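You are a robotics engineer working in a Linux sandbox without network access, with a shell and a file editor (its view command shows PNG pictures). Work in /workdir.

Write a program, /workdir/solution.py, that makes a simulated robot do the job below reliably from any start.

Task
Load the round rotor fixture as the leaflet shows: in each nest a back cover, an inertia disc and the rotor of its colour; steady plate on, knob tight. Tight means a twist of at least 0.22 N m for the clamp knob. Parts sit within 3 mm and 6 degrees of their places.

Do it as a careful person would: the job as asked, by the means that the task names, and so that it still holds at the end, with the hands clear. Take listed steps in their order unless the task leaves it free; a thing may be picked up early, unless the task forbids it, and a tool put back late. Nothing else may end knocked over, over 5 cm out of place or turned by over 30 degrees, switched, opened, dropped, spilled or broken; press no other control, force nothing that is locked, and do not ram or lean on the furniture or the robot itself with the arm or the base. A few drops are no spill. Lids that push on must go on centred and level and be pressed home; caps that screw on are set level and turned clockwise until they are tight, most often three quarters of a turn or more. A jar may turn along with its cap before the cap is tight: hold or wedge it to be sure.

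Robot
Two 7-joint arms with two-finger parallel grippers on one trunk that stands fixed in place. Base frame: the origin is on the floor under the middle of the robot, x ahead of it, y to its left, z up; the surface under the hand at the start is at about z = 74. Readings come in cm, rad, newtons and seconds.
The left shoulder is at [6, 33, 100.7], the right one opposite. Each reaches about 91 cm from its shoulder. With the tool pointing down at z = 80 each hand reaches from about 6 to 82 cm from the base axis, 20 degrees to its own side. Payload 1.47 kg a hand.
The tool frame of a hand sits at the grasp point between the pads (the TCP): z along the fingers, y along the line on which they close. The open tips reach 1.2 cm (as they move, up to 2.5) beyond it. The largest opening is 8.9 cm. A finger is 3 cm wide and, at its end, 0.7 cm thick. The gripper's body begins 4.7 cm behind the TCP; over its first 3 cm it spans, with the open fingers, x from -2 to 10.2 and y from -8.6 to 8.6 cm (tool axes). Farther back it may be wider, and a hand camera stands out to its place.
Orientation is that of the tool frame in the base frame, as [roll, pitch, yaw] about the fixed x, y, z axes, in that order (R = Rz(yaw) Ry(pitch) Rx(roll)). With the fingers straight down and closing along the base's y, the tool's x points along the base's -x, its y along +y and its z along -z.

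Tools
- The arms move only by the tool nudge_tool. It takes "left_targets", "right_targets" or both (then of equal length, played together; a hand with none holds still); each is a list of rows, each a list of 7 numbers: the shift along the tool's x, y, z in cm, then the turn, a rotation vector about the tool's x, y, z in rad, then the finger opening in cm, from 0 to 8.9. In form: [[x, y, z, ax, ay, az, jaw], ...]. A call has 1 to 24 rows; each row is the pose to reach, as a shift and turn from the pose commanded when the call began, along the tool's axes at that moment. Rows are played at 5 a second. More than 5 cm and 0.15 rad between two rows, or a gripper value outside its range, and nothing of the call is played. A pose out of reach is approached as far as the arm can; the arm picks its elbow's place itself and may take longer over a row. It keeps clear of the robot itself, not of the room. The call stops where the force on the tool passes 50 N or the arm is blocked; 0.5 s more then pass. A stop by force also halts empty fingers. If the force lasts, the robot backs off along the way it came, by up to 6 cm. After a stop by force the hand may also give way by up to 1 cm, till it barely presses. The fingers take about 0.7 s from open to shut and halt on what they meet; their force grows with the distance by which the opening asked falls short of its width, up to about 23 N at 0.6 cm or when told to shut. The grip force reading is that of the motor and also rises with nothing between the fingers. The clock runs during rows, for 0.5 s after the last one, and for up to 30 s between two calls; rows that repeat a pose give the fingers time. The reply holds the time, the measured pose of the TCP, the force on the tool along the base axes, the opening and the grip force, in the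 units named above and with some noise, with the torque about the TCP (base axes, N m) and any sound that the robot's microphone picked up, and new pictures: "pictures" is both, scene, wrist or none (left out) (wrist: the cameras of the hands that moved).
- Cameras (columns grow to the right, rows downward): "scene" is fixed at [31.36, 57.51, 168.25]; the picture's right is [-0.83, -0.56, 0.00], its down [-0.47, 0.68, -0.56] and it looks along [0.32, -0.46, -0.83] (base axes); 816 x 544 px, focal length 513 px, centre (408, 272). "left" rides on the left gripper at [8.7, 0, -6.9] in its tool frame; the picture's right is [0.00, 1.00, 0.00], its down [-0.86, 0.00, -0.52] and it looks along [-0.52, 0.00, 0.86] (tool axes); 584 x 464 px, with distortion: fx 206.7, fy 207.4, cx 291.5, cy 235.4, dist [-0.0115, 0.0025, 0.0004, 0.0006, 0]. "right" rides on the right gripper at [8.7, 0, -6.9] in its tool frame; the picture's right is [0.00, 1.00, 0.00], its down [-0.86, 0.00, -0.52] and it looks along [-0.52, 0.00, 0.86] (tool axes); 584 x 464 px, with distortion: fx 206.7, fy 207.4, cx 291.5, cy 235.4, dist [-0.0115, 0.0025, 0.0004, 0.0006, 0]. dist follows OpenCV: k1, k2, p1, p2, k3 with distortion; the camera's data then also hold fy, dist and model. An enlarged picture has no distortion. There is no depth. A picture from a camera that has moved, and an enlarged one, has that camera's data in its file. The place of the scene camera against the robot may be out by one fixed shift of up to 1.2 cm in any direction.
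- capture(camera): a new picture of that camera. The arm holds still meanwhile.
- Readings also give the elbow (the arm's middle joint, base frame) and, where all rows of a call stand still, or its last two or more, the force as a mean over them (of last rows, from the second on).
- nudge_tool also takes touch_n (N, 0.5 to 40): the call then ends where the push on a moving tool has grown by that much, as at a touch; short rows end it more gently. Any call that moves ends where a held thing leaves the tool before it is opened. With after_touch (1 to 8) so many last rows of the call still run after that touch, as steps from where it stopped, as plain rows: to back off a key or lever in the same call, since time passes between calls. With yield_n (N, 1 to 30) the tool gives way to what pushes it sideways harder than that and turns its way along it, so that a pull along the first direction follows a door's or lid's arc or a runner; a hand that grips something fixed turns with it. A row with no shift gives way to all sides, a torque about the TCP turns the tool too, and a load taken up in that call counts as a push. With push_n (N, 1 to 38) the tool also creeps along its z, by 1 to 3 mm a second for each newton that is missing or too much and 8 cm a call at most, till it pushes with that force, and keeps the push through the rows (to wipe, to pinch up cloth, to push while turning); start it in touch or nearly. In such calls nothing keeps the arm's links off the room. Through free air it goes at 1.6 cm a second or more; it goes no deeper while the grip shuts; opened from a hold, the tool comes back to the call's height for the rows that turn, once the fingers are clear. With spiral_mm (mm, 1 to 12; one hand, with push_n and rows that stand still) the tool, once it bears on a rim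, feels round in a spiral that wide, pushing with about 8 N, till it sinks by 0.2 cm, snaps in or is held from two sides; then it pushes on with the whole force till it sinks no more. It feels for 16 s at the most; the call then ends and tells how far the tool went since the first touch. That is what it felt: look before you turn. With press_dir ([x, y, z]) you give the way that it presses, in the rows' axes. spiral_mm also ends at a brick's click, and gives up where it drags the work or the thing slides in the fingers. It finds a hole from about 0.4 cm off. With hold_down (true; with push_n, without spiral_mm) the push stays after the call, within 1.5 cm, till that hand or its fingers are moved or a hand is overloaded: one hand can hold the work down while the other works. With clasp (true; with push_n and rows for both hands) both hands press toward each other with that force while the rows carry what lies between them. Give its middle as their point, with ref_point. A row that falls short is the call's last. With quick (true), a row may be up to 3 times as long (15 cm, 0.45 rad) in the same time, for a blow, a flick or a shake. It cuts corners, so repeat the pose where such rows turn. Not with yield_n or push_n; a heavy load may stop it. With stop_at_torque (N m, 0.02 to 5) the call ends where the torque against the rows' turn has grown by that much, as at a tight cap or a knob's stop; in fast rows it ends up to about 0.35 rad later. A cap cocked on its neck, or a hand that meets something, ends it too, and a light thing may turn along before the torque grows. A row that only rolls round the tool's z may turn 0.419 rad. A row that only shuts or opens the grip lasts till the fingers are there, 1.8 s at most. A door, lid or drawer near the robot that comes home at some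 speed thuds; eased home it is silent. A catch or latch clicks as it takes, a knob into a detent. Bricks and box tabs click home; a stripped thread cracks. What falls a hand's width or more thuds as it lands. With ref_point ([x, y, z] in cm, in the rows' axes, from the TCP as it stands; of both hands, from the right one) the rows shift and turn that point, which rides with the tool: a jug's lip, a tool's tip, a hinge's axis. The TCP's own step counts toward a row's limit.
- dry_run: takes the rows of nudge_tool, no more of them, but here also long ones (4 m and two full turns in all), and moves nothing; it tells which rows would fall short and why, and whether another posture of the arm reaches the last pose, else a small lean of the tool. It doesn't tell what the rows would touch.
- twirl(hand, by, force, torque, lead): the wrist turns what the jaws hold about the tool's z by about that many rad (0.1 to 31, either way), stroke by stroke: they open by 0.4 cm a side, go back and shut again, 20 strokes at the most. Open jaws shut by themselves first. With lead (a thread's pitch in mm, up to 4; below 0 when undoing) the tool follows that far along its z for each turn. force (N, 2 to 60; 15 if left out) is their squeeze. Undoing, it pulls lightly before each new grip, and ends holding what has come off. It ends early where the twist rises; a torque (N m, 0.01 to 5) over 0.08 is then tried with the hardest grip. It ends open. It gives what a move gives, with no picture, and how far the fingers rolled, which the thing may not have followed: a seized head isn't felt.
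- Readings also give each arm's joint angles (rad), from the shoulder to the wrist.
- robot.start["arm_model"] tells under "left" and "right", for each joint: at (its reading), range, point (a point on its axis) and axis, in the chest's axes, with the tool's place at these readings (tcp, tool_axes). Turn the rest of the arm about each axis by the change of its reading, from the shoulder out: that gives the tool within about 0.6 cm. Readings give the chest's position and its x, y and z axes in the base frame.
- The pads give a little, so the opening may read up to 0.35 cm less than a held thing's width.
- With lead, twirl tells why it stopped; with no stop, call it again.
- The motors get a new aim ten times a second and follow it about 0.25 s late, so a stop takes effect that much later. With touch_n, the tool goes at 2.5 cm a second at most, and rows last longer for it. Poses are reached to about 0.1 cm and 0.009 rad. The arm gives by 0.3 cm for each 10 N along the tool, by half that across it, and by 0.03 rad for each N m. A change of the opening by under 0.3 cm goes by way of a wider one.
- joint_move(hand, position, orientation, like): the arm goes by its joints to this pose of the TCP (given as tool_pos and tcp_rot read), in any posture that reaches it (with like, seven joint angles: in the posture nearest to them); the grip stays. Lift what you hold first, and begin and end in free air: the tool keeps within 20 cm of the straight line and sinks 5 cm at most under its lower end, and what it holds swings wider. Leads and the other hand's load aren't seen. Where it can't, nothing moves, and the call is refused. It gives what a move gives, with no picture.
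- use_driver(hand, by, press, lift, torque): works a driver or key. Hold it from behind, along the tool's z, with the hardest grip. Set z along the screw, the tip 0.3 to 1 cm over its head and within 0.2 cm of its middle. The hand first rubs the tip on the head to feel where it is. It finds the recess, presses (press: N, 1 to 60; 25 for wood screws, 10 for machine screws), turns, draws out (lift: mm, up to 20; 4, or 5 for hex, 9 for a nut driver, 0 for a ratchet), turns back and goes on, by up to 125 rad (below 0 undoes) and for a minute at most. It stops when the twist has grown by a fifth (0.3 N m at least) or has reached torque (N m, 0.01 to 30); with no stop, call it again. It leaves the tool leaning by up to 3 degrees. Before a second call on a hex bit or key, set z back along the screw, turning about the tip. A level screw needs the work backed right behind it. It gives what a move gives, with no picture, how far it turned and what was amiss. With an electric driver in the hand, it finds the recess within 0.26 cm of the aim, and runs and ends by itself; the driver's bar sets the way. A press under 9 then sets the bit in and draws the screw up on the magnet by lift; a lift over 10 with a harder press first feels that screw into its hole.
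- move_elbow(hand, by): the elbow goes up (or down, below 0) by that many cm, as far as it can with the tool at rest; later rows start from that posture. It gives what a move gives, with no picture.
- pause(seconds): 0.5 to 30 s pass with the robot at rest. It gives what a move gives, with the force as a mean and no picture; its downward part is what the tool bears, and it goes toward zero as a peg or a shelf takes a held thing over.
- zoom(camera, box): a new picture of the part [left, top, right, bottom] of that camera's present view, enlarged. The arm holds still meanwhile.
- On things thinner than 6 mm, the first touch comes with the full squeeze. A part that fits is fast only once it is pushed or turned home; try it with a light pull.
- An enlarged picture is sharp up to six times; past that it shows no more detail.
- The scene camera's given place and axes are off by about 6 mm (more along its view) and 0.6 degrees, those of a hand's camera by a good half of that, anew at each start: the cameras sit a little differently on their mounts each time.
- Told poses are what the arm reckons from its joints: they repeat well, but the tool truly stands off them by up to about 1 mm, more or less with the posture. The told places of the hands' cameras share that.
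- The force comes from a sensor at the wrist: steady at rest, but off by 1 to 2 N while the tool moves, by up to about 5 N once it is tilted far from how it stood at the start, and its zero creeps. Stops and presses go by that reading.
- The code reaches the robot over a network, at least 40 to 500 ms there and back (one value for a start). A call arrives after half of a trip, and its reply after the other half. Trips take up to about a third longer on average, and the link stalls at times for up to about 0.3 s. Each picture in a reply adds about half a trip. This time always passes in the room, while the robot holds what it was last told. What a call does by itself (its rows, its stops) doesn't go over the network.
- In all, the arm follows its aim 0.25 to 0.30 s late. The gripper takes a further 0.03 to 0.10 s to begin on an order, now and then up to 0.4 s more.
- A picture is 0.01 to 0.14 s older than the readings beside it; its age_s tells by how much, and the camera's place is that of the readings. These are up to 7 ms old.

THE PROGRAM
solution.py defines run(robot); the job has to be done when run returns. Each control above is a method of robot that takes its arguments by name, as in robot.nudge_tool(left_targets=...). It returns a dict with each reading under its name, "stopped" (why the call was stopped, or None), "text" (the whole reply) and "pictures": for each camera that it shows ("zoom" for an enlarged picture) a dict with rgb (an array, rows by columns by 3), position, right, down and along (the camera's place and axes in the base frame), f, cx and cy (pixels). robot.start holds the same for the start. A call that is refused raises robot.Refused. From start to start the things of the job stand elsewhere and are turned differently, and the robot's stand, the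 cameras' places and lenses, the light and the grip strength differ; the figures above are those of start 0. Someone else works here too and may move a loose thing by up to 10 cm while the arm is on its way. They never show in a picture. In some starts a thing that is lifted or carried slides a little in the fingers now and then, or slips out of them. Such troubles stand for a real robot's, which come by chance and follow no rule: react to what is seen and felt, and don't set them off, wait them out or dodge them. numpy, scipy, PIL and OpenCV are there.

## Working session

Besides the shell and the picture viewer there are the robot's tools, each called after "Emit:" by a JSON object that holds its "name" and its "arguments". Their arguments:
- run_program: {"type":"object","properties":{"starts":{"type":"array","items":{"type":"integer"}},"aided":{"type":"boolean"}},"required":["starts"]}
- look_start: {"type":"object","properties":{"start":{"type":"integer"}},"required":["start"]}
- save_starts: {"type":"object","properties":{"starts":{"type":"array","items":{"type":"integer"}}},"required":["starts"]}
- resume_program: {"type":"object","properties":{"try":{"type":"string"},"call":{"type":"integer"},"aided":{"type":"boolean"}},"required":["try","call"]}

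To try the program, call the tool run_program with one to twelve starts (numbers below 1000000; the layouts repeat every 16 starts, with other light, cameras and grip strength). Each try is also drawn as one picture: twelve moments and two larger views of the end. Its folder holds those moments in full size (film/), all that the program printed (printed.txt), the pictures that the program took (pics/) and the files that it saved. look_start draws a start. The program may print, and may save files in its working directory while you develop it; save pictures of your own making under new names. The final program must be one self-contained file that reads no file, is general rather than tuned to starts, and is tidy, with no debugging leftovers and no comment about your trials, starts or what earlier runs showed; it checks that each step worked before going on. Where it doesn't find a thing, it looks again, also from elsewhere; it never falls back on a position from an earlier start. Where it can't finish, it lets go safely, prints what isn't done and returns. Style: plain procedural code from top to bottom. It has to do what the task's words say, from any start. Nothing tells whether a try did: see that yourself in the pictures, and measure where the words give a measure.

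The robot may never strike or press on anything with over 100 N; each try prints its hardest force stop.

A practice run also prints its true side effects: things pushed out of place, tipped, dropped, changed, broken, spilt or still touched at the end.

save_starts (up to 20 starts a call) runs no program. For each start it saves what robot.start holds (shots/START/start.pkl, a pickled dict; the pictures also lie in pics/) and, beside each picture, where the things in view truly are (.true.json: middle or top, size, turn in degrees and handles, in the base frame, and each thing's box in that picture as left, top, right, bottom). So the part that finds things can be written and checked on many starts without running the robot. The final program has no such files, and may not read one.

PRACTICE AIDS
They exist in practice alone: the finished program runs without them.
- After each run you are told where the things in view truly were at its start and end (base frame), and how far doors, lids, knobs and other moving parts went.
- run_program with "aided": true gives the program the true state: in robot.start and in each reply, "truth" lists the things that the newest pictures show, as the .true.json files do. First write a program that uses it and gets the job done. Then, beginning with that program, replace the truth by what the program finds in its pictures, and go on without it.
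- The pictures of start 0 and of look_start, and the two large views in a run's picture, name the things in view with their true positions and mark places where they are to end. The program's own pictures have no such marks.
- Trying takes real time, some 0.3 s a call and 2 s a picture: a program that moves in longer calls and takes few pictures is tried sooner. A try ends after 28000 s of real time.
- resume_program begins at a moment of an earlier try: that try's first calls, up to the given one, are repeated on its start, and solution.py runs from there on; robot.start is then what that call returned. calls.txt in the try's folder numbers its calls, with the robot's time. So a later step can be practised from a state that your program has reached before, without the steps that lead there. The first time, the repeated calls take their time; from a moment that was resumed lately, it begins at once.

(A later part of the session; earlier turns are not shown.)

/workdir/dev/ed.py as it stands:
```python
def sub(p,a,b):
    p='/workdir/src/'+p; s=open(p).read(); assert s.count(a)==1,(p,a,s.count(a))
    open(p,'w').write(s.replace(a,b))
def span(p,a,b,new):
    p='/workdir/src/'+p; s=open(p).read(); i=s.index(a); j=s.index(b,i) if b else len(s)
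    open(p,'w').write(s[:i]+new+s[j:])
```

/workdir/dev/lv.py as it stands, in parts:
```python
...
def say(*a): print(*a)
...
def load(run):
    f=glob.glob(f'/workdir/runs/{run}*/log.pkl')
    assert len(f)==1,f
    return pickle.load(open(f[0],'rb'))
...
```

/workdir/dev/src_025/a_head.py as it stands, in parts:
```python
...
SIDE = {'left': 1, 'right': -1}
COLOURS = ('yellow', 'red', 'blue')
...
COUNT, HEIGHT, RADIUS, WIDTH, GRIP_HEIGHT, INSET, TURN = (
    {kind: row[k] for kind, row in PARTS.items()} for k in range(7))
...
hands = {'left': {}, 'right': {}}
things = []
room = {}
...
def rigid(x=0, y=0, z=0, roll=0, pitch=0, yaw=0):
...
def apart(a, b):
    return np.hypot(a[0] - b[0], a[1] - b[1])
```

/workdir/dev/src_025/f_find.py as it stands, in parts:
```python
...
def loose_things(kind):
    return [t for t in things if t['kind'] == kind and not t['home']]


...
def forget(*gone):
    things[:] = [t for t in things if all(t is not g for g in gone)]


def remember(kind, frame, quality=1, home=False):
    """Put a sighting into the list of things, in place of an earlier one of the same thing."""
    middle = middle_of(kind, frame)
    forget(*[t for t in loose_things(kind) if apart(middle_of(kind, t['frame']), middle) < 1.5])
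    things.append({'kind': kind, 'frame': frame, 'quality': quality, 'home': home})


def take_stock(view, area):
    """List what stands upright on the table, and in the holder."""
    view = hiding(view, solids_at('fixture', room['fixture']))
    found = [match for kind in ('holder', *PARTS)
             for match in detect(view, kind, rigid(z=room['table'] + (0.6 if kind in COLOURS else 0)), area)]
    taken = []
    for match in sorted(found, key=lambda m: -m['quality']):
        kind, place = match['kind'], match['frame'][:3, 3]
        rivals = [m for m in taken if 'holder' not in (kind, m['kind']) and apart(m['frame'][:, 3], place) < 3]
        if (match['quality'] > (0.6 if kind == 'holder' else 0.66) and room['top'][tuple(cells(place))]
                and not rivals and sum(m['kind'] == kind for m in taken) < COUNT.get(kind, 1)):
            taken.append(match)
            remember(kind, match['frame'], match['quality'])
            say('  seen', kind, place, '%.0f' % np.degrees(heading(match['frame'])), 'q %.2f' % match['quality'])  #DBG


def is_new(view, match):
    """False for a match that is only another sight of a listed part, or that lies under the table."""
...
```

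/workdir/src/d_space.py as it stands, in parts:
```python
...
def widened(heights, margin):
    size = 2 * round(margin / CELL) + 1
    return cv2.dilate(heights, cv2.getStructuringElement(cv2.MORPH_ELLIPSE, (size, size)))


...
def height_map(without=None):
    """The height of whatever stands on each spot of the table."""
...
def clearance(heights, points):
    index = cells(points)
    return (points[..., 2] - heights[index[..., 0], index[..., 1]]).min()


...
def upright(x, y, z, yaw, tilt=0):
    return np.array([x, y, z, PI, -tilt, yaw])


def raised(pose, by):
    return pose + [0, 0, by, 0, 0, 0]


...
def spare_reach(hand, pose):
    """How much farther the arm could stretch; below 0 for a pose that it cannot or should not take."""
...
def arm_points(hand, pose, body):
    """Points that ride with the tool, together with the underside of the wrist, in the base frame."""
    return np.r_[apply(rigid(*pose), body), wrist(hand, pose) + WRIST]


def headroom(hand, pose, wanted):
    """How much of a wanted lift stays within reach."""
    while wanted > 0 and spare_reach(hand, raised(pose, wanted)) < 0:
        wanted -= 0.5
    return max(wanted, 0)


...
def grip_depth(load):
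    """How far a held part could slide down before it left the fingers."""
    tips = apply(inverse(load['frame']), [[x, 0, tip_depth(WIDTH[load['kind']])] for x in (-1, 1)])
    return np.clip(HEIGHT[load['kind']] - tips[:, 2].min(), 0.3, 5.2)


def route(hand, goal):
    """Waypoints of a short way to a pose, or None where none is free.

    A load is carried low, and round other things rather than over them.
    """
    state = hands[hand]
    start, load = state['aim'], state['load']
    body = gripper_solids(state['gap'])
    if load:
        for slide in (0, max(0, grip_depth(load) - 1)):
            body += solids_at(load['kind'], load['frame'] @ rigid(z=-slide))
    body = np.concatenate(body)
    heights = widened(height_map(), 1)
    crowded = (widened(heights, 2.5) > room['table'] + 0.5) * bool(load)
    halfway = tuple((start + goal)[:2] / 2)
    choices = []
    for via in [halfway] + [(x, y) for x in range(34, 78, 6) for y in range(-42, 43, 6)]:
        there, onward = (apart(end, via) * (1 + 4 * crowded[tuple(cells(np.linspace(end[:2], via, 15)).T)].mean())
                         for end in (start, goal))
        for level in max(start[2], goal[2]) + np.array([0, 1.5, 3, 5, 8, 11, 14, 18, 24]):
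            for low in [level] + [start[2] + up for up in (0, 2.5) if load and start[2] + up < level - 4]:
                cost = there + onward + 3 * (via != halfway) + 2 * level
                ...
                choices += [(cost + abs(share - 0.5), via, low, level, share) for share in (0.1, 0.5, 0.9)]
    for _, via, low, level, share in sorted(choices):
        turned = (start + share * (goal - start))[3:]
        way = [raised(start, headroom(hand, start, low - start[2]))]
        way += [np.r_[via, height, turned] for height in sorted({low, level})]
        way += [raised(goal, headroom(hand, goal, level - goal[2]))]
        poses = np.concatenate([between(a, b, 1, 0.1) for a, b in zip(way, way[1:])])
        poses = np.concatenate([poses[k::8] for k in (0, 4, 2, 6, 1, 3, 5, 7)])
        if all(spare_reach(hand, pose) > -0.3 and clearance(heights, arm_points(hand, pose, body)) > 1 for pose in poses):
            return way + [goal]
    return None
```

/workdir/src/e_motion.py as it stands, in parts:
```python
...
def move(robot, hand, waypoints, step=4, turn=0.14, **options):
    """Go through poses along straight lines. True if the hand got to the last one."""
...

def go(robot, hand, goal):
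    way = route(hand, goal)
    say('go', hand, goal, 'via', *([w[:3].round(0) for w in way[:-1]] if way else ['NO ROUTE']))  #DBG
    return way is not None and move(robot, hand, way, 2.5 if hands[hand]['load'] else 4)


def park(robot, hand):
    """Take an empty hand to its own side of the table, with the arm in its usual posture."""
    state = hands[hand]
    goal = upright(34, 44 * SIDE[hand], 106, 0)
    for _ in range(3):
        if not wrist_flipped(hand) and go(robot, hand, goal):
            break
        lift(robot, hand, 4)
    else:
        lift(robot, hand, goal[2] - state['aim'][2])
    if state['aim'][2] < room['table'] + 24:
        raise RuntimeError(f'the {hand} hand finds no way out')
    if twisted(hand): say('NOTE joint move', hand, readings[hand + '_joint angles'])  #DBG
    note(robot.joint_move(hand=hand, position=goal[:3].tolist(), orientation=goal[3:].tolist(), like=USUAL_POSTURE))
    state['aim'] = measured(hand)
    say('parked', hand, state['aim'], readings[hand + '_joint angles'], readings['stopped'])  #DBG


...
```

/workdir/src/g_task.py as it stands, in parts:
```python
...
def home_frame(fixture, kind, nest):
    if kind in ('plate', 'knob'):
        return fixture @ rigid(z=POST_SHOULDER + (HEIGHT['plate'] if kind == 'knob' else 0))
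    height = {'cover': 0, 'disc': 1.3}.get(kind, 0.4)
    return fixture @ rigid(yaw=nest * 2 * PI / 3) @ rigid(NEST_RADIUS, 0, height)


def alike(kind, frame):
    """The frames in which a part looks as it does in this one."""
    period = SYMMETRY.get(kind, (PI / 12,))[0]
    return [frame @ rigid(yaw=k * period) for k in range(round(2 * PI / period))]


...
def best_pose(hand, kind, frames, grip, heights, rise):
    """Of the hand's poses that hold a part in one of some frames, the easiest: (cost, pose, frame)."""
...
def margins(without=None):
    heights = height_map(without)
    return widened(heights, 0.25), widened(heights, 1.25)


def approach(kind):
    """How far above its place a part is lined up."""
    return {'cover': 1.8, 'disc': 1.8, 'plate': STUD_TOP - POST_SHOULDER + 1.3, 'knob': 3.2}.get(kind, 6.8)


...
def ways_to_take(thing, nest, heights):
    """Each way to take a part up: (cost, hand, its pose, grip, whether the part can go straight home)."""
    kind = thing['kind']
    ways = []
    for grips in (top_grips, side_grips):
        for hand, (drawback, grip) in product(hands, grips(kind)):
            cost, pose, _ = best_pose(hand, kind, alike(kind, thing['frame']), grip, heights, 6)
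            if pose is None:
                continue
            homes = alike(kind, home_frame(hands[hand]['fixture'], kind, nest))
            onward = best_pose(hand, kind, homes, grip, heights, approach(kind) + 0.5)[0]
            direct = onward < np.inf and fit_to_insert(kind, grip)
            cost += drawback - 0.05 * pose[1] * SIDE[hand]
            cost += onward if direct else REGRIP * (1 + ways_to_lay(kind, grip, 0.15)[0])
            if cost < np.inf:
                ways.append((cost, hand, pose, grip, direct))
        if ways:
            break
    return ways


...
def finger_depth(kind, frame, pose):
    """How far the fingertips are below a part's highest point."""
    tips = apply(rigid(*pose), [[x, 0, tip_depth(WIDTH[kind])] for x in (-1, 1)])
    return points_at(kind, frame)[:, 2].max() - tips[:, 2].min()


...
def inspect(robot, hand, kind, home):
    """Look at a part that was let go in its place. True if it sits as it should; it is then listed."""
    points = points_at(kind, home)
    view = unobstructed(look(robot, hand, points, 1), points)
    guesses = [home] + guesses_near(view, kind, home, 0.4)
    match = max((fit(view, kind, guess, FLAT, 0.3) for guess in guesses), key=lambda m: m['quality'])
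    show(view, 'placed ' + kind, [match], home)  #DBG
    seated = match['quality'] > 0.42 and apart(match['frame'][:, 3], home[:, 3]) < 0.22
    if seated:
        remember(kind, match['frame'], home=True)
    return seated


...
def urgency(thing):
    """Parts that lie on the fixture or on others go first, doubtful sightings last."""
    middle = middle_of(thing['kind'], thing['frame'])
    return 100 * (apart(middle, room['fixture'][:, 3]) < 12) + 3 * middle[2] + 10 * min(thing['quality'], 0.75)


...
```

View /tmp/a.png

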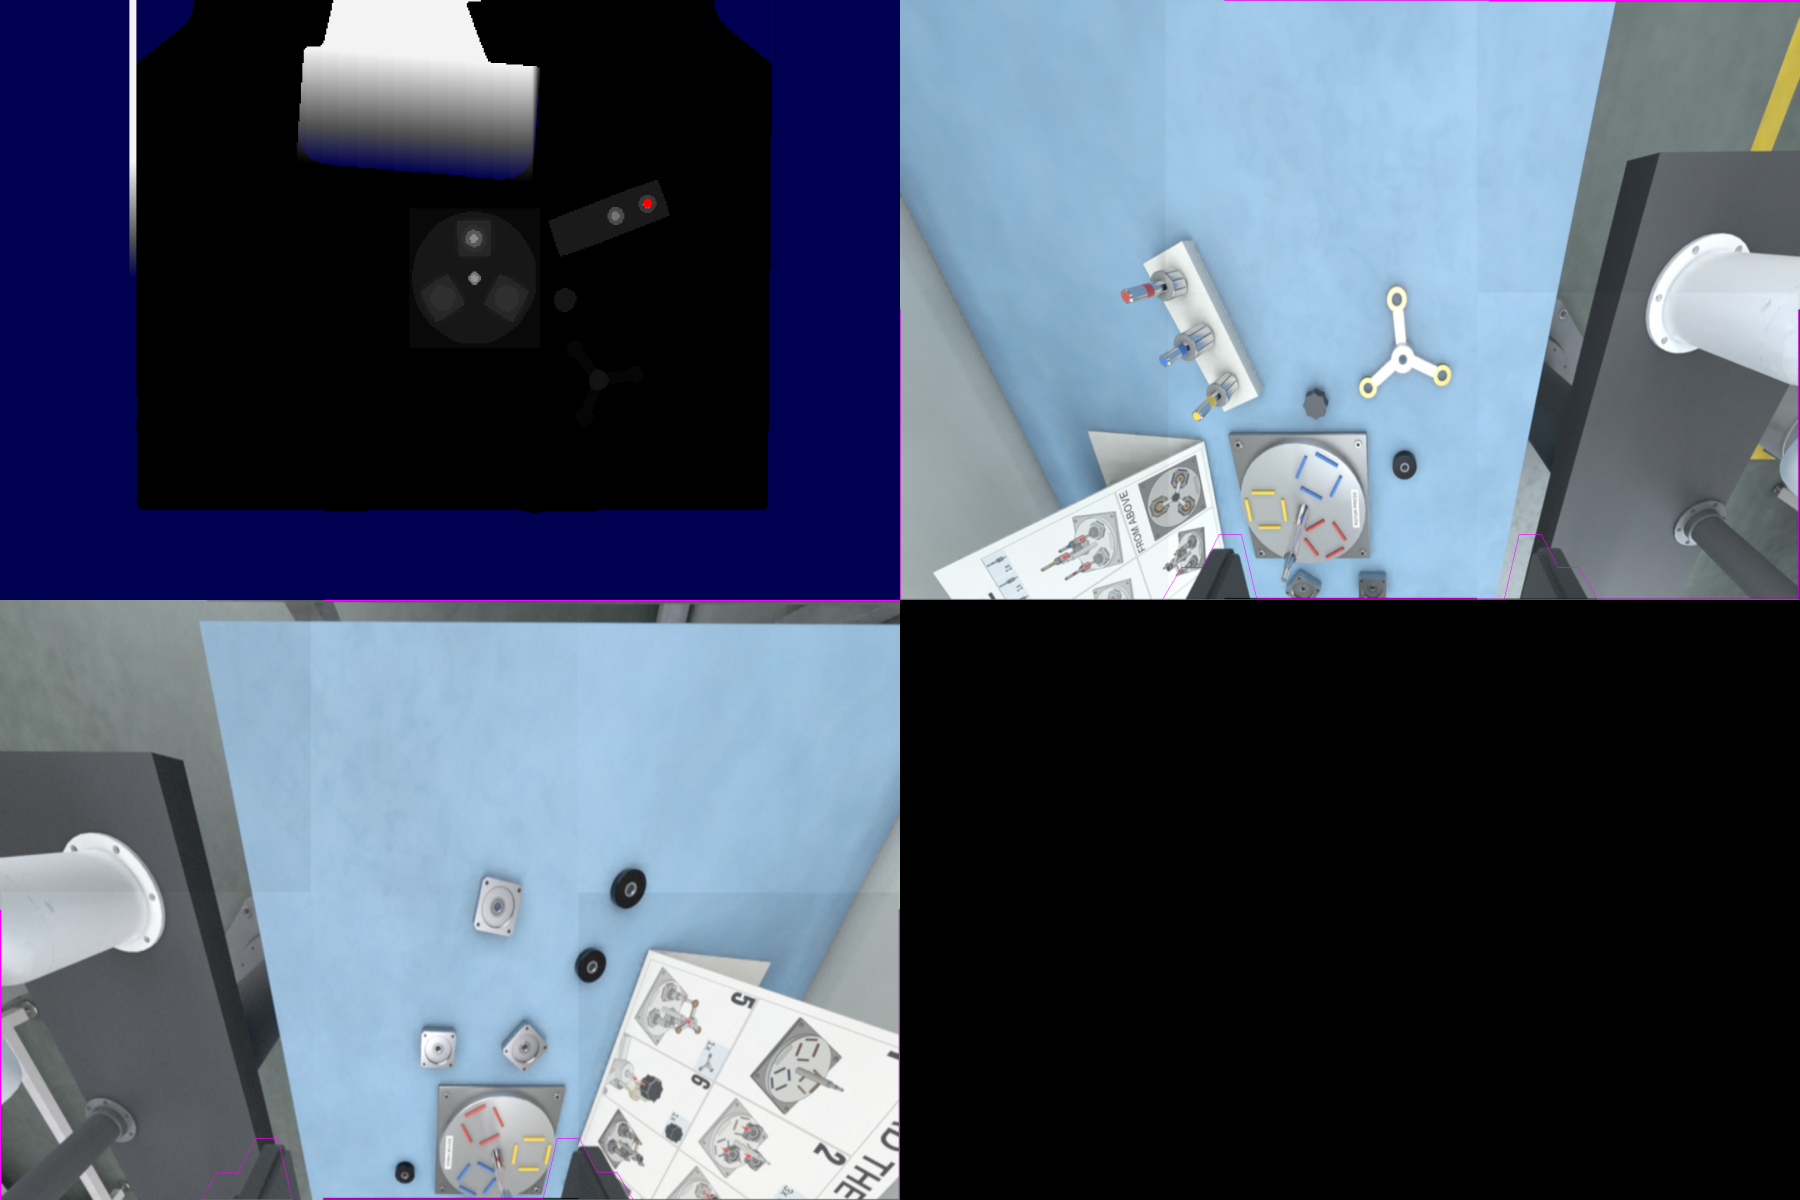

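```bash
cd /workdir; awk '$1>=540 && $1<=720' runs/029_start49/trace.txt | cut -c1-200; echo; awk '$1>=400 && $1<=620' runs/029_start57/trace.txt | cut -c1-200; echo;  awk '$1>=555 && $1<=602' runs/029_start55/trace.txt | cut -c1-200; echo;  awk '$1>=570 && $1<=1290' runs/029_start43/trace.txt | cut -c1-200
```

```text
545 gripped yellow right gap 2.83 err [-0.01   0.019  0.02 ] [0.6, 0.7, 0.1]
547 go right [65.58  -6.23  89.705  3.144  0.958 -1.308] via [66. -9. 91.] [66. -8. 91.] [66. -6. 91.]
552   #38 held yellow q 0.66 at [65.06 -4.16 83.93] off [-0.29 -0.01  0.11] [-0.    -0.001  0.   ] ERR [-0.04  0.25  0.08]
552   #38 base yellow q 0.74 at [65.1  -4.21 77.85] off [-0.08  0.27  0.  ] [ 0.  0. -0.] ERR [ 0.    0.19 -0.05]
552 line up yellow [ 0.081 -0.089 -0.11   0.     0.001  0.   ]
567 lower yellow 0 [-0.001  0.009  0.055] [-0.2, -0.6, -0.7] 2.83
571   #39 placed yellow q 0.98 at [65.14 -4.44 77.06] off [ 0.23 -0.02  0.01] [-0. -0.  0.] ERR [-0.06  0.07  0.11]
571 NOTE truth yellow banded short rotor [65.2, -4.5, 83.2] yaw -102.0 tilt 0
578 go right [60.347 -4.801 98.55   3.142 -0.3   -0.28 ] via [66. -6. 99.] [63. -6. 99.] [60. -5. 99.]
583   #40 hunt yellow q 0.74 at [65.07 -4.25 76.9 ] off [0. 0. 0.] [-0.  0.  0.] ERR [-0.09  0.17 -0.05]
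606 go right [ 49.    -32.    118.      3.142   0.     -1.571] via [ 60.  -5. 118.] [ 55. -18. 118.] [ 49. -32. 118.]
612   seen knob [ 43.411 -17.693  74.002] 22 q 0.98
612   seen plate [ 42.818 -37.677  74.01 ] -29 q 0.95
612   seen holder [ 67.146 -35.222  74.006] 76 q 0.94
612   seen blue [ 67.138 -35.213  74.601] -5 q 0.80
612   seen red [ 65.698 -41.022  74.601] 1 q 0.77
612   #41 hunt yellow q 0.86 at [64.73 -5.5  78.28] off [0. 0. 0.] [0. 0. 0.] ERR [-0.55 -1.14  1.33]
612 go right [60.863 -5.782 97.664  3.142 -0.2    0.036] via [ 49. -32. 118.] [ 55. -19. 118.] [ 61.  -6. 118.]
649   #42 pick yellow q 0.73 at [65.07 -4.31 78.28] off [ 0.1   1.23 -0.03] [-0.014  0.031 -0.   ] ERR [-0.    0.09  1.33]
649 go right [64.894 -9.424 97.664  3.142 -0.2    1.636] via [61. -6. 98.] [63. -8. 98.] [65. -9. 98.]
655   #43 pick yellow NOT FOUND
655 go right [61.677 -3.278 97.664  3.142 -0.2   -1.464] via [65. -9. 98.] [63. -6. 98.] [62. -3. 98.]
664   #44 pick yellow q 0.98 at [65.11 -4.43 77.27] off [ 0.16  1.1  -1.05] [-0.021  0.008 -0.   ] ERR [-0.09  0.04  0.32]
664 go right [62.528 -8.609 97.664  3.142 -0.2    2.736] via [62. -3. 98.] [62. -6. 98.] [63. -9. 98.]
675   #45 pick yellow q 0.73 at [64.89 -4.39 78.28] off [-0.06  1.11 -0.03] [-0.011 -0.015  0.   ] ERR [-0.47  0.05  1.33]
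675   #41 hunt yellow q 0.85 at [65.76 -3.05 74.64] off [-0. -0.  0.] [ 0. -0. -0.] ERR [ 0.8   1.95 -2.34]
675   #41 hunt yellow q 0.80 at [65.16 -4.47 76.95] off [0. 0. 0.] [-0. -0.  0.] ERR [-0.04  0.03  0.  ]
675 checkpoint 283
675 === plan yellow 0 right [65.108 -4.48  87.117  3.146 -0.003  0.591] direct True cost -0.2 theta 0.00
678 go right [65.108 -4.48  95.823  3.146 -0.003  0.591] via [63. -9. 98.] [64. -7. 98.] [65. -4. 98.]
684   #46 pick yellow q 0.97 at [65.25 -4.29 77.26] off [ 0.11  0.16 -0.01] [-0.001 -0.     0.   ] ERR [0.05 0.18 0.31]
690 gripped yellow right gap 1.19 err [-0.001  0.005  0.032] [-0.2, 0.7, 0.3]
692 go right [65.101 -4.404 93.704  3.141  0.001  0.526] via [65. -4. 95.] [65. -4. 95.] [65. -4. 95.]
696   #47 held yellow q 0.98 at [65.07 -4.44 83.63] off [-0.09  0.   -0.23] [-0.001 -0.002  0.   ] ERR [0.03 0.08 0.08]
696   #47 base yellow q 0.80 at [65.1  -4.39 77.85] off [-0.02  0.09  0.  ] [ 0. -0.  0.] ERR [ 0.    0.11 -0.05]
696 line up yellow [0.1   0.062 0.229 0.001 0.002 0.   ]
709 lower yellow 0 [0.049 0.002 0.018] [-0.1, 0.8, -1.6] 1.19
714   #48 placed yellow q 0.98 at [65.15 -4.41 77.06] off [ 0.03 -0.04  0.01] [-0. -0. -0.] ERR [0.04 0.09 0.11]
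714 checkpoint 302
714 === plan red 1 right [ 65.697 -41.021  84.449   3.142  -0.      0.535] direct True cost -1.9 theta 0.00
716 go right [ 65.697 -41.021  93.149   3.142  -0.      0.535] via [65. -4. 95.] [ 65. -23.  95.] [ 66. -41.  95.]
720   #49 pick red q 1.00 at [ 65.71 -40.97  74.61] off [0.01 0.05 0.01] [-0.    -0.001 -0.   ] ERR [0.   0.03 0.06]

401   #33 pick yellow q 0.82 at [ 73.48 -17.96  75.31] off [ 0.51 -0.03 -0.08] [ 0.01  -0.017 -0.   ] ERR [ 0.09 -0.03 -0.21]
407 NOTE truth yellow banded short rotor [73.9, -11.7, 75.4] yaw 175.0 tilt 90
412 go left [63.885 -8.555 98.528  3.142 -0.3    0.109] via [ 73. -12.  92.] [ 69. -10.  99.] [64. -9. 99.]
418   seen blue [ 63.387 -27.544  74.578] 4 q 0.97
418   seen holder [ 63.42  -27.605  73.985] -80 q 0.81
418   #34 hunt yellow q 0.85 at [ 73.46 -18.08  75.08] off [0. 0. 0.] [-0. -0. -0.] ERR [ 0.11 -0.16 -0.59]
418 go left [66.36  -7.816 85.58   3.142 -0.2   -0.183] via [64. -9. 99.] [65. -8. 99.] [66. -8. 98.]
442   #35 pick yellow q 0.78 at [ 73.35 -17.99  75.19] off [-0.12  0.11  0.07] [-0.002 -0.062  0.   ] ERR [-0.02 -0.07 -0.08]
442 go left [65.759 -2.177 89.58   3.142 -0.2   -1.783] via [66. -8. 91.] [66. -5. 91.] [66. -2. 91.]
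447   #36 pick yellow q 0.75 at [ 73.46 -18.02  75.09] off [-0.01  0.    0.06] [-0.013 -0.069  0.   ] ERR [ 0.02 -0.09 -0.15]
447 checkpoint 225
447 === plan yellow 0 left [73.707 -7.771 78.081  3.363 -0.58  -1.781] direct True cost 12.9 theta 0.96
452 go left [73.707 -7.771 82.87   3.363 -0.58  -1.781] via [66. -2. 90.] [70. -5. 90.] [74. -8. 90.]
455   #37 pick yellow q 0.84 at [ 73.54 -18.02  75.2 ] off [ 0.08 -0.18 -0.01] [-0.016  0.008 -0.   ] ERR [ 0.1  -0.09 -0.16]
461 gripped yellow left gap 1.19 err [ 0.02   0.027 -0.046] [-0.1, -0.3, 0.6]
462 go left [65.781 -1.981 94.027  3.144  0.961  1.314] via [74. -8. 95.] [58. 30. 96.] [66. -2. 96.]
478   #38 held yellow q 0.80 at [64.31 -7.28 83.89] off [-2.83 -0.02  0.19] [-0.005  0.221 -0.001] ERR [-0.05 -0.36 -0.01]
478   #38 base yellow q 0.86 at [65.12 -4.56 77.93] off [ 0.04 -0.22  0.  ] [-0. -0.  0.] ERR [ 0.02 -0.16  0.03]
478 line up yellow [ 0.201  0.452  0.768  0.006 -0.221  0.005]
482   #39 held yellow q 0.76 at [65.09 -4.63 83.66] off [-0.15  0.01 -0.04] [ 0.001  0.    -0.   ] ERR [-0.12 -0.53 -0.19]
482   #39 base yellow q 0.74 at [65.15 -4.47 77.93] off [ 0.01 -0.14  0.  ] [ 0. -0. -0.] ERR [ 0.05 -0.07  0.03]
482 line up yellow [ 0.057  0.229  0.041 -0.001 -0.    -0.001]
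493 lower yellow 0 [-0.028 -0.079  0.744] [-0.2, -0.9, -1.8] 1.15
497 press stopped in row 3 (left hand): it sank and bears again, or is held from [-0.3, -0.9, 0.7]
497 lower yellow 1 [ 0.     0.    -0.106] [-0.3, -0.9, 0.7] 1.15
501   #40 placed yellow q 0.83 at [65.05 -4.69 76.93] off [-0.23  0.03  0.01] [-0.  0. -0.] ERR [-0.04 -0.29 -0.02]
501 NOTE truth yellow banded short rotor [65.1, -4.4, 83.2] yaw 18.0 tilt 0
507 go left [60.648 -2.385 98.528  3.142 -0.3    0.179] via [66. -1. 99.] [58.  0. 99.] [61. -2. 99.]
512   #41 hunt yellow q 0.65 at [65.08 -4.44 76.93] off [ 0. -0. -0.] [-0. -0.  0.] ERR [-0.02 -0.04 -0.02]
537 go left [ 49.     32.    118.      3.142   0.      1.571] via [ 61.  -2. 116.] [ 55.  15. 118.] [ 49.  32. 118.]
542   #42 hunt yellow q 0.81 at [65.02 -4.17 77.03] off [-0.  0.  0.] [-0. -0. -0.] ERR [ 0.01 -0.02  0.08]
542 go left [61.377 -3.799 96.412  3.142 -0.2   -0.165] via [ 49.  32. 118.] [ 55.  14. 118.] [ 61.  -4. 112.]
578   #43 pick yellow q 0.95 at [65.05 -4.48 76.59] off [ 0.07 -0.33 -0.43] [-0.042 -0.023  0.   ] ERR [-0.07 -0.06 -0.36]
578 go left [65.02  -0.198 96.412  3.142 -0.2   -1.765] via [61. -4. 96.] [63. -2. 96.] [65. -0. 96.]
583   #44 pick yellow q 0.92 at [65.09 -4.48 77.41] off [ 0.1  -0.29  0.39] [-0.039 -0.019  0.   ] ERR [-0.01 -0.08  0.46]
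583 go left [58.671 -2.577 96.412  3.142 -0.2    1.335] via [65. -0. 96.] [62. -1. 96.] [59. -3. 96.]
592   #45 pick yellow q 0.98 at [65.12 -4.48 77.07] off [ 0.13 -0.29  0.06] [-0.042 -0.021  0.   ] ERR [ 0.   -0.05  0.12]
592   #42 hunt yellow q 0.78 at [65.7  -5.99 74.81] off [-0. -0.  0.] [0. 0. 0.] ERR [ 0.84 -2.34 -2.19]
592   #42 hunt yellow q 0.78 at [64.48 -2.64 78.73] off [0. 0. 0.] [-0. -0.  0.] ERR [-0.62  1.76  1.78]
592 checkpoint 277
592 === plan yellow 0 right [65.097 -4.441 86.922  3.138 -0.001  0.333] direct True cost -0.2 theta 0.00
594 go left [ 34.     44.    106.      3.142   0.      0.   ] via [ 59.  -3. 104.] [ 46.  21. 106.] [ 34.  44. 106.]
600 parked left [ 34.     44.01  105.96    3.142  -0.001   0.   ] [-0.084, -0.63, -0.211, 2.32, -0.124, 1.442, -0.239] None
600 go right [65.097 -4.441 95.625  3.138 -0.001  0.333] via [ 34. -44. 106.] [ 50. -24. 106.] [ 65.  -4. 103.]
605   #46 pick yellow q 0.98 at [65.21 -4.35 77.08] off [0.07 0.14 0.  ] [ 0.001 -0.001 -0.   ] ERR [0.09 0.07 0.13]
611 gripped yellow right gap 1.19 err [-0.005  0.036 -0.014] [0.3, 0.2, -0.1]
612 go right [65.175 -4.361 93.628  3.141  0.002  0.528] via [65. -4. 95.] [65. -4. 95.] [65. -4. 95.]
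615   #47 held yellow q 0.94 at [65.19 -4.38 83.75] off [-0.04  0.05 -0.1 ] [-0.002 -0.004  0.   ] ERR [-0.07  0.12 -0.01]
615   #47 base yellow q 0.65 at [65.14 -4.35 77.93] off [-0.06 -0.04  0.  ] [ 0. -0. -0.] ERR [0.04 0.15 0.03]
615 line up yellow [0.058 0.001 0.101 0.002 0.004 0.   ]

556 go right [ 70.105 -11.398  89.571   3.149   0.959  -1.567] via [66. 12. 84.] [52. 12. 84.] [52. 12. 95.] [ 70. -11.  95.]
569   #36 held yellow q 0.70 at [70.07 -8.14 83.8 ] off [-1.38 -0.06  0.03] [0.001 0.099 0.   ] ERR [-0.04  0.64  0.12]
569   #36 base yellow q 0.77 at [70.16 -9.51 77.89] off [-0.11 -0.02 -0.  ] [ 0. -0. -0.] ERR [ 0.06 -0.11 -0.01]
569 line up yellow [ 0.083 -0.814  0.265 -0.001 -0.099 -0.001]
574   #37 held yellow q 0.65 at [ 70.19 -10.58  83.68] off [ 1.03  0.03 -0.05] [ 0.003 -0.1   -0.   ] ERR [-0.03  0.23  0.  ]
574   #37 base yellow q 0.73 at [70.19 -9.51 77.89] off [-0.08 -0.04 -0.  ] [ 0. -0. -0.] ERR [ 0.09 -0.11 -0.01]
574 line up yellow [ 0.016  0.437 -0.147 -0.004  0.1   -0.003]
579   #38 held yellow q 0.70 at [70.24 -9.57 83.78] off [ 0.02  0.04 -0.01] [ 0.001 -0.    -0.   ] ERR [0.04 0.23 0.03]
579   #38 base yellow q 0.77 at [70.15 -9.54 77.89] off [-0.13 -0.05  0.  ] [ 0. -0.  0.] ERR [ 0.05 -0.14 -0.01]
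579 line up yellow [-0.067 -0.017  0.009 -0.002  0.    -0.002]
590 lower yellow 0 [ 0.033 -0.019  2.341] [-0.6, 0.5, -0.8] 2.81
597 press stopped in row 3 (right hand): it sank and bears again, or is held fro [-0.4, -0.1, -0.9]
597 lower yellow 1 [0.    0.    0.051] [-0.4, -0.1, -0.9] 2.81
602   #39 placed yellow q 0.92 at [70.07 -9.49 76.96] off [-0.05 -0.09 -0.02] [0. 0. 0.] ERR [ 0.07 -0.1   0.01]
602 checkpoint 260
602 === plan red 1 right [ 67.194 -38.116  84.429   3.142  -0.     -0.486] direct True cost -1.8 theta 0.00

574 NOTE dropped red share 0.95 at [55.2  6.2 85.3] fixture [58.5  0.4 76.7]
578 NOTE truth red banded short rotor [29.9, 61.5, 74.9] yaw -91.0 tilt 94
583 go right [49.757  6.412 98.674  3.142 -0.3   -0.027] via [ 55.   6. 101.] [ 52.   6. 101.] [ 50.   6. 101.]
602 go right [ 49.    -32.    118.      3.142   0.     -1.571] via [ 50.   6. 118.] [ 49. -13. 118.] [ 49. -32. 118.]
608   seen knob [ 50.424 -18.3    74.042] 7 q 1.00
608   seen holder [ 62.089 -25.027  74.046] 80 q 0.98
608   seen plate [ 63.733 -43.485  74.033] 52 q 0.81
635 go left [ 49.     32.    118.      3.142   0.      1.571] via [ 49.  32. 118.] [ 49.  32. 118.] [ 49.  32. 118.]
637   seen holder [76.049 -7.942 74.042] -70 q 0.80
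662 go right [53.037  6.874 98.674  3.142  0.     2.873] via [ 49. -32. 118.] [ 51. -13. 118.] [ 53.   7. 110.]
688 go right [59.879 -9.564 98.674  3.142  0.3   -1.433] via [53.  7. 99.] [56. -1. 99.] [ 60. -10.  99.]
716 go right [57.377 -4.947 98.674  3.142 -0.3    1.367] via [ 60. -10.  99.] [59. -7. 99.] [57. -5. 99.]
746 go right [ 42.    -14.    116.      3.142   0.     -2.2  ] via [ 57.  -5. 116.] [ 50.  -9. 116.] [ 42. -14. 116.]
755   seen knob [ 50.466 -18.246  74.042] 7 q 0.98
755   seen holder [ 62.164 -25.007  74.046] 80 q 0.96
755   seen blue [ 62.125 -25.026  74.641] 3 q 0.82
755   seen plate [ 63.778 -43.444  74.04 ] 52 q 0.79
787 go right [ 34.    -44.    106.      3.142   0.      0.   ] via [ 42. -14. 116.] [ 38. -29. 116.] [ 34. -44. 116.]
794 parked right [ 34.03  -43.97  105.95    3.141   0.      0.   ] [-0.08, -0.628, -0.211, 2.318, -0.126, 1.443, -0.237] None
794 go left [ 42.     14.    116.      3.142   0.      2.2  ] via [ 49.  32. 118.] [ 46.  23. 118.] [ 42.  14. 118.]
829 go left [ 34.     44.    106.      3.142   0.      0.   ] via [ 42.  14. 116.] [ 38.  29. 116.] [ 34.  44. 116.]
835 parked left [ 34.02   43.98  106.      3.138   0.      0.   ] [-0.075, -0.628, -0.218, 2.316, -0.126, 1.443, -0.236] None
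835 go right [ 52.    -12.    114.      3.142   0.      1.571] via [ 34. -44. 114.] [ 43. -28. 114.] [ 52. -12. 114.]
840   seen knob [ 50.534 -18.216  74.043] 7 q 0.98
840   seen holder [ 62.199 -25.01   74.046] 80 q 0.96
840   seen plate [ 63.871 -43.474  74.038] 52 q 0.80
840   seen blue [ 62.176 -25.01   74.642] -9 q 0.79
872 go right [ 34.    -44.    106.      3.142   0.      0.   ] via [ 52. -12. 114.] [ 43. -28. 114.] [ 34. -44. 114.]
876 parked right [ 34.03  -44.01  106.03    3.142   0.002   0.001] [-0.087, -0.625, -0.208, 2.316, -0.122, 1.443, -0.243] None
876 go left [ 52.     12.    114.      3.142   0.     -1.571] via [ 34.  44. 114.] [ 43.  28. 114.] [ 52.  12. 114.]
913 go left [ 34.     44.    106.      3.142   0.      0.   ] via [ 52.  12. 114.] [ 43.  28. 114.] [ 34.  44. 114.]
918 parked left [ 34.     43.96  106.      3.147   0.002   0.001] [-0.082, -0.628, -0.206, 2.318, -0.127, 1.443, -0.232] None
918 go right [ 55.    -20.    105.      3.142  -0.5    -0.5  ] via [ 34. -44. 106.] [ 45. -32. 106.] [ 55. -20. 106.]
922   seen holder [ 62.183 -25.097  74.046] 80 q 1.00
922   seen knob [ 50.498 -18.324  74.044] 7 q 0.94
922   seen plate [ 63.823 -43.593  74.041] 52 q 0.79
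954 go right [ 34.    -44.    106.      3.142   0.      0.   ] via [ 55. -20. 106.] [ 45. -32. 106.] [ 34. -44. 106.]
957 parked right [ 33.96  -43.99  105.96    3.143  -0.003  -0.002] [-0.077, -0.634, -0.216, 2.321, -0.126, 1.44, -0.234] None
957 go left [ 55.     20.    105.      3.142  -0.5     0.5  ] via [ 34.  44. 106.] [ 45.  32. 106.] [ 55.  20. 106.]
961   #53 hunt red q 0.78 at [24.26 61.5  75.46] off [-0. -0.  0.] [-0.  0. -0.] ERR [ 0.58 -0.52  0.56]
961 go left [36.721 31.823 86.143  3.142 -0.2    1.252] via [ 55.  20. 105.] [ 46.  26. 105.] [ 37.  32. 105.]
996   #54 pick red NOT FOUND
996 go left [28.194 57.613 86.143  3.142 -0.2   -0.348] via [37. 32. 86.] [40. 42. 86.] [28. 58. 86.]
1002   #55 pick red q 0.90 at [23.73 61.55 75.49] off [-0.03  0.01 -0.53] [-0.072  0.1   -0.004] ERR [ 0.05 -0.02 -0.04]
1002 go left [34.213 59.447 86.143  3.142 -0.2    2.752] via [28. 58. 86.] [31. 59. 86.] [34. 59. 86.]
1009   #56 pick red q 0.79 at [23.77 61.66 74.84] off [ 0.62  0.12 -0.5 ] [-0.055  0.048 -0.001] ERR [ 0.11 -0.02 -0.36]
1009 checkpoint 412
1009 === plan red 1 left [29.216 61.367 77.332  3.075 -0.71   3.169] direct True cost 3.5 theta 0.96
1013 go left [29.216 61.367 82.745  3.075 -0.71   3.169] via [34. 59. 86.] [32. 60. 86.] [29. 61. 86.]
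1016   #57 pick red q 0.65 at [23.76 61.82 75.5 ] off [-0.06  0.26  0.02] [0.03  0.006 0.   ] ERR [ 0.07  0.05 -0.03]
1021 gripped red left gap 2.8 err [-0.014 -0.053 -0.007] [-1.1, -2.6, -0.4]
1022 go left [56.885  7.82  89.203  3.146  0.958  0.784] via [29. 61. 84.] [58. 18. 84.] [58. 18. 91.] [57.  8. 91.]
1026 STOP left stopped in row 15 (left hand): the held thing left the tool; the commanded pose is now the measured one [58.    18.    88.584  3.113  0.124  1.96 ] [-12.     17.9    -4.244  -0.019  -0.
1029 NOTE truth red banded short rotor [43.1, 42.3, 75.4] yaw -117.0 tilt 90
1034 go left [42.022 32.187 98.674  3.142 -0.3    0.776] via [46. 36. 99.] [44. 34. 99.] [42. 32. 99.]
1040   #58 hunt red q 0.68 at [37.48 45.06 75.13] off [ 0.  0. -0.] [ 0. -0. -0.] ERR [-0.01 -0.   -0.28]
1054 go left [ 49.     32.    118.      3.142   0.      1.571] via [ 42.  32. 118.] [ 46.  32. 118.] [ 49.  32. 118.]
1059   seen holder [76.018 -7.869 74.042] -70 q 0.76
1084 go right [ 49.    -32.    118.      3.142   0.     -1.571] via [ 34. -44. 118.] [ 41. -38. 118.] [ 49. -32. 118.]
1089   seen knob [ 50.408 -18.377  74.042] 7 q 0.98
1089   seen holder [ 62.075 -25.085  74.046] 80 q 0.98
1089   seen plate [ 63.744 -43.54   74.034] 52 q 0.78
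1089   seen blue [ 62.049 -25.078  74.642] 4 q 0.67
1118 go left [44.739 34.082 98.674  3.142  0.    -2.124] via [ 49.  32. 118.] [ 47.  33. 118.] [ 45.  34. 118.]
1128   #61 hunt red q 0.79 at [37.49 45.08 75.17] off [0. 0. 0.] [-0. -0. -0.] ERR [-0.01  0.01 -0.01]
1128 go left [39.867 39.879 86.091  3.142 -0.2    0.646] via [45. 34. 99.] [42. 37. 99.] [40. 40. 99.]
1148   #62 pick red q 0.66 at [37.53 45.12 75.18] off [-0.01  0.05  0.01] [0.006 0.001 0.   ] ERR [ 0.01  0.01 -0.01]
1148 go left [40.755 45.593 86.091  3.142 -0.2   -0.954] via [40. 40. 86.] [40. 43. 86.] [41. 46. 86.]
1153   #63 pick red q 0.72 at [37.54 45.11 75.26] off [-0.09  0.03  0.04] [0.003 0.036 0.   ] ERR [ 0.02 -0.03 -0.14]
1153 checkpoint 465
1153 === plan red 1 left [42.247 42.717 77.141  3.142 -0.611  2.672] direct True cost 2.9 theta 0.96
1156 go left [42.247 42.717 82.777  3.142 -0.611  2.672] via [41. 46. 86.] [42. 44. 86.] [42. 43. 86.]
1164 go left [ 34.     44.    106.      3.142   0.      0.   ] via [42. 43. 95.] [ 38.  43. 106.] [ 34.  44. 106.]
1171 parked left [ 34.03   44.07  106.04    3.14   -0.003   0.   ] [-0.08, -0.63, -0.215, 2.318, -0.126, 1.442, -0.239] None
1171 go left [42.247 42.717 82.777  3.142 -0.611  2.672] via [ 34.  44. 106.] [ 38.  43. 106.] [42. 43. 96.]
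1179   #64 pick red q 0.72 at [37.54 45.01 75.26] off [-0.   -0.09  0.03] [-0.012 -0.     0.   ] ERR [ 0.04 -0.05 -0.14]
1184 gripped red left gap 2.83 err [-0.025  0.031 -0.004] [-0.3, -0.7, -0.6]
1185 go left [56.508  7.471 89.122  3.141  0.96   0.782] via [42. 43. 84.] [58. 12. 84.] [58. 12. 91.] [57.  7. 91.]
1193   #65 held red q 0.71 at [54.93  5.92 83.87] off [-0.36  0.02  0.  ] [-0.001 -0.001  0.   ] ERR [-0.29 -0.27  0.12]
1193   #65 base red q 0.80 at [55.41  6.25 77.97] off [ 0.13 -0.15 -0.  ] [0. 0. 0.] ERR [0.11 0.15 0.07]
1193 line up red [ 0.495  0.332 -0.003  0.002  0.001  0.002]
1196   #66 held red q 0.88 at [56.28  7.24 83.68] off [ 1.29 -0.02 -0.22] [-0.003 -0.099  0.   ] ERR [ 0.14  0.19 -0.1 ]
1196   #66 base red q 0.78 at [55.36  6.24 77.97] off [ 0.12 -0.1   0.  ] [ 0.  0. -0.] ERR [0.06 0.14 0.07]
1196 line up red None
1196 go left [42.347 42.678 85.026  3.145 -0.511  2.685] via [57.  8. 91.] [52. 30. 91.] [42. 43. 91.]
1213 lower red 0 [-0.017  0.002  0.514] [-0.8, -0.7, -2.7] 2.83
1213 set down red [42.347 42.678 76.726  3.145 -0.511  2.685] True
1215 checkpoint 492
1215 === plan red 1 left [42.468 43.125 77.594  3.458 -0.588  2.503] direct True cost 2.6 theta 0.96
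1218 go left [ 34.     44.    106.      3.142   0.      0.   ] via [ 42.  43. 106.] [ 38.  43. 106.] [ 34.  44. 106.]
1226 parked left [ 34.03   44.02  106.06    3.138   0.002   0.005] [-0.093, -0.623, -0.206, 2.313, -0.119, 1.445, -0.239] None
1226 go left [42.468 43.125 83.204  3.458 -0.588  2.503] via [ 34.  44. 106.] [ 38.  44. 106.] [ 42.  43. 106.]
1234   #67 pick red q 0.85 at [37.36 44.   75.43] off [-0.35  0.99  0.31] [ 0.011 -0.009 -0.   ] ERR [-0.01 -0.12 -0.03]
1234 checkpoint 500
1234 === plan red 1 left [42.403 42.255 77.681  3.459 -0.596  2.512] direct True cost 4.2 theta 0.96
1238 go left [42.403 42.255 82.897  3.459 -0.596  2.512] via [42. 43. 83.] [42. 43. 83.] [42. 42. 83.]
1240   #68 pick red q 0.84 at [37.38 43.98 75.3 ] off [-0.13 -0.02  0.02] [0.002 0.007 0.   ] ERR [ 0.02 -0.11 -0.12]
1245 gripped red left gap 2.83 err [ 0.017  0.02  -0.015] [0.2, -0.3, -0.4]
1246 go left [56.875  7.821 89.161  3.145  0.958  0.785] via [42. 42. 82.] [58. 18. 82.] [58. 18. 91.] [57.  8. 91.]
1256   #69 held red q 0.70 at [55.36  6.33 83.71] off [ 0.21  0.02 -0.13] [-0.001 -0.    -0.   ] ERR [ 0.02  0.02 -0.04]
1256   #69 base red q 0.84 at [55.4   6.26 77.97] off [ 0.14 -0.15  0.  ] [ 0.  0. -0.] ERR [0.1  0.16 0.07]
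1256 line up red [ 0.079 -0.057  0.134  0.002  0.     0.001]
1268 lower red 0 [-0.054  0.016 -0.095] [1.3, -0.6, 0.1] 2.83
1272   #70 placed red q 0.89 at [55.37  6.29 77.05] off [ 0.    0.04 -0.02] [ 0.  0. -0.] ERR [0.07 0.09 0.1 ]
1272 checkpoint 520
1272 === plan blue 2 right [ 62.048 -25.077  85.489   3.142  -0.      0.075] direct True cost -1.3 theta 0.00
1274 go left [ 34.     44.    106.      3.142   0.      0.   ] via [ 57.   8. 106.] [ 45.  26. 106.] [ 34.  44. 106.]
1278 NOTE joint move left [-2.15, 1.114, 2.389, 2.26, -0.686, 1.794, 0.422]
1282 parked left [ 34.04   44.02  106.01    3.141   0.004   0.   ] [-0.08, -0.625, -0.213, 2.314, -0.126, 1.445, -0.237] None
1282 go right [ 62.048 -25.077  93.19    3.142  -0.      0.075] via [ 49. -32. 118.] [ 56. -29. 118.] [ 62. -25. 117.]
1288   #71 pick blue q 0.94 at [ 62.16 -25.09  74.64] off [ 0.11 -0.02 -0.01] [ 0.  0. -0.] ERR [0.06 0.01 0.09]
```

```bash
cd /workdir; python3 - <<'E'
import sys; sys.path.insert(0,'dev')
from ed import *
sub('d_space.py','''def route(hand, goal):
    """Waypoints of a short way to a pose, or None where none is free.
''','''def route(hand, goal, margin):
    """Waypoints of a short way to a pose that keeps a margin from all things, or None where none is free.
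''')
sub('d_space.py',"for slide in (0, max(0, grip_depth(load) - 1)):","for slide in (0, margin * max(0, grip_depth(load) - 1)):")
sub('d_space.py',"heights = widened(height_map(), 1)\n    crowded","heights = widened(height_map(), margin) + margin\n    crowded")
sub('d_space.py',"> room['table'] + 0.5) * bool(load)","> room['table'] + margin + 0.5) * bool(load)")
sub('d_space.py',"if all(spare_reach(hand, pose) > -0.3 and clearance(heights, arm_points(hand, pose, body)) > 1 for pose in poses):",
 "if all(spare_reach(hand, p) > -0.3 and clearance(heights, arm_points(hand, p, body)) > 0 for p in poses):")
span('e_motion.py','def go(robot','def park(','''def go(robot, hand, goal):
    """Take a roomy way to a pose or, failing that, creep along a narrow one."""
    for margin, step in ((1, 2.5 if hands[hand]['load'] else 4), (0.3, 1)):
        way = route(hand, goal, margin)
        say('go', hand, goal, 'via', *([w[:3].round(0) for w in way[:-1]] if way else ['NO ROUTE']))  #DBG
        if way:
            return move(robot, hand, way, step)
    return False


''')
sub('g_task.py',"alike(kind, thing['frame']), grip, heights, 6)","alike(kind, thing['frame']), grip, heights, max(6, approach(kind) + 2))")
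sub('g_task.py',"apart(match['frame'][:, 3], home[:, 3]) < 0.22","apart(match['frame'][:, 3], home[:, 3]) < (0.45 if kind in COLOURS else 0.22)")
sub('f_find.py',"""'q %.2f' % match['quality'])  #DBG

""","""'q %.2f' % match['quality'])  #DBG
    forget(*sorted(loose_things('holder'), key=lambda t: t['quality'])[:-1])

""")
E
sed -i 's/route(hand, goal)$/(route(hand, goal, 1) or route(hand, goal, 0.3))/' dev/drops.py; grep -n "route(" dev/drops.py
cat > dev/t_plan.py <<'E'
"""dry plan of each part of the logged layouts: grip, way there, way home, way on"""
import sys; sys.path.insert(0,'/workdir/dev')
from lv import *
rng=np.random.default_rng(int(sys.argv[1])); JIT=float(sys.argv[2])
def rt(hand,goal,tag):
    for m in (1,0.3):
        if route(hand,goal,m):
            if m<1: notes.append('narrow '+tag)
            hands[hand]['aim']=goal; return True
    notes.append('NO ROUTE '+tag); hands[hand]['aim']=goal
seen=set()
for f in sorted(glob.glob('/workdir/runs/02[689]*/log.pkl')):
    n=int(f.split('start')[1].split('/')[0])
    if n%16 in seen: continue
    L=pickle.load(open(f,'rb')); room.update(L['room']); room['bad poses']=[]
    S=L['states'][min(L['states'])]
    if sum(t['kind']!='holder' for t in S['things'])<11: continue
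    seen.add(n%16)
    for h in hands: hands[h].update(S['hands'][h]); hands[h]['aim']=upright(34,44*SIDE[h],106,0)
    things[:]=S['things']; notes=[]
    d=rigid(*rng.uniform(-JIT,JIT,2))
    for t in things:
        t['frame']=(d if t['kind'] in COLOURS+('holder',) else rigid(*rng.uniform(-JIT,JIT,2)))@t['frame']
    steps=[(k,i) for k in ('cover','disc') for i in range(3)]+[(c,i) for i,c in enumerate(COLOURS)]+[('plate',0),('knob',0)]
    t0=time.time()
    for kind,nest in steps:
        ways=[(c-urgency(t),*w,t) for t in loose_things(kind) for c,*w in ways_to_take(t,nest,margins(t))]
        if not ways: notes.append('NO WAY '+kind); continue
        c,hand,pose,grip,direct,thing=min(ways,key=lambda w:w[0]); st=hands[hand]
        if not direct: notes.append('indirect '+kind)
        o='left' if hand=='right' else 'right'
        if hands[o]['aim'][2]<100: rt(o,upright(34,44*SIDE[o],106,0),'park')
        st['gap']=WIDTH[kind]+1.6
        above=finger_depth(kind,thing['frame'],pose)+2.5
        rt(hand,raised(pose,headroom(hand,pose,above+1)),'to '+kind)
        forget(thing); st['load']={'kind':kind,'frame':grip,'width':WIDTH[kind]}; st['gap']=WIDTH[kind]
        st['aim']=raised(pose,headroom(hand,pose,4.5 if kind in COLOURS else 3))
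        home=home_frame(st['fixture'],kind,nest)
        _,p,home=best_pose(hand,kind,alike(kind,home),grip,margins(),approach(kind))
        st_load=st['load']
        if p is None: st['load']=None; continue
        rt(hand,raised(p,approach(kind)),'home '+kind)
        st['load']=None; st['gap']=WIDTH[kind]+1.2
        st['aim']=raised(p,headroom(hand,p,finger_depth(kind,home,p)+2.5)); remember(kind,home,home=True)
    print(n,n%16,'%.0fs'%(time.time()-t0),notes,flush=True)
E
(python3 dev/t_plan.py 0 0 > /tmp/p0.txt &  python3 dev/t_plan.py 1 1.5 > /tmp/p1.txt; wait); cat /tmp/p0.txt; echo; cat /tmp/p1.txt
```

```text
24:    corners = [state['aim']] + (route(hand, goal, 1) or route(hand, goal, 0.3))
32 0 5s ['indirect knob']
36 4 6s []
37 5 5s []
38 6 6s []
39 7 4s ['indirect disc']
40 8 5s []
41 9 5s []
42 10 4s []
44 12 8s []
45 13 4s []
46 14 4s []
47 15 4s []
49 1 4s []
50 2 10s ['indirect disc']

32 0 5s []
36 4 5s []
37 5 5s []
38 6 5s []
39 7 5s ['indirect disc']
40 8 7s []
41 9 5s []
42 10 5s []
44 12 6s []
45 13 4s []
46 14 4s []
47 15 4s []
49 1 5s []
50 2 14s ['indirect disc']
```

```bash
cd /workdir; (python3 dev/t_plan.py 2 3 > /tmp/p0.txt &  python3 dev/t_plan.py 3 4 > /tmp/p1.txt; wait); grep -v '\[\]' /tmp/p0.txt; echo; grep -v '\[\]' /tmp/p1.txt; for f in runs/0{19,21,26,28,29}*/trace.txt; do echo $f $(grep -m1 -B3 'NOT FOUND' $f | grep -E 'plan|NOT FOUND' | cut -c1-70); done | grep FOUND
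```

```text
39 7 4s ['indirect disc']
50 2 12s ['indirect disc']

39 7 4s ['indirect disc']
41 9 6s ['indirect knob']
50 2 5s ['indirect cover', 'indirect disc']
runs/019_start17/trace.txt 429 === plan disc 2 left [64.207 15.562 77.022 3.142 0. -0.373] d 443 #34 pick disc NOT FOUND
runs/021_start16/trace.txt 86 === plan cover 0 left [61.024 43.556 76.823 3.142 0. 0.602] d 122 #10 pick cover NOT FOUND
runs/028_start42/trace.txt 1098 #64 pick knob NOT FOUND
runs/028_start43/trace.txt 1890 #97 pick knob NOT FOUND
runs/028_start45/trace.txt 376 === plan yellow 0 left [60.585 1. 80.158 3.175 0.773 -1.903] 392 #34 pick yellow NOT FOUND
runs/028_start47/trace.txt 242 === plan disc 2 left [76.313 11.523 77.102 3.142 -0.18 -0.386] d 249 #26 pick disc NOT FOUND
runs/028_start48/trace.txt 310 === plan disc 2 left [33.687 33.003 77.027 3.142 -0.18 -2.339] d 324 #28 pick disc NOT FOUND
runs/028_start49/trace.txt 96 === plan cover 0 left [39.381 39.636 76.836 3.142 0. 0.319] d 137 #10 pick cover NOT FOUND
runs/029_start43/trace.txt 996 #54 pick red NOT FOUND
runs/029_start46/trace.txt 168 === plan cover 2 left [60.406 22.49 77.1 3.142 0.611 0.606] 175 #17 pick cover NOT FOUND
runs/029_start49/trace.txt 158 #13 pick cover NOT FOUND
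runs/029_start52/trace.txt 75 === plan cover 0 left [51.961 43.351 76.892 3.142 0. 0.658] d 104 #10 pick cover NOT FOUND
runs/029_start56/trace.txt 103 #10 pick cover NOT FOUND
```

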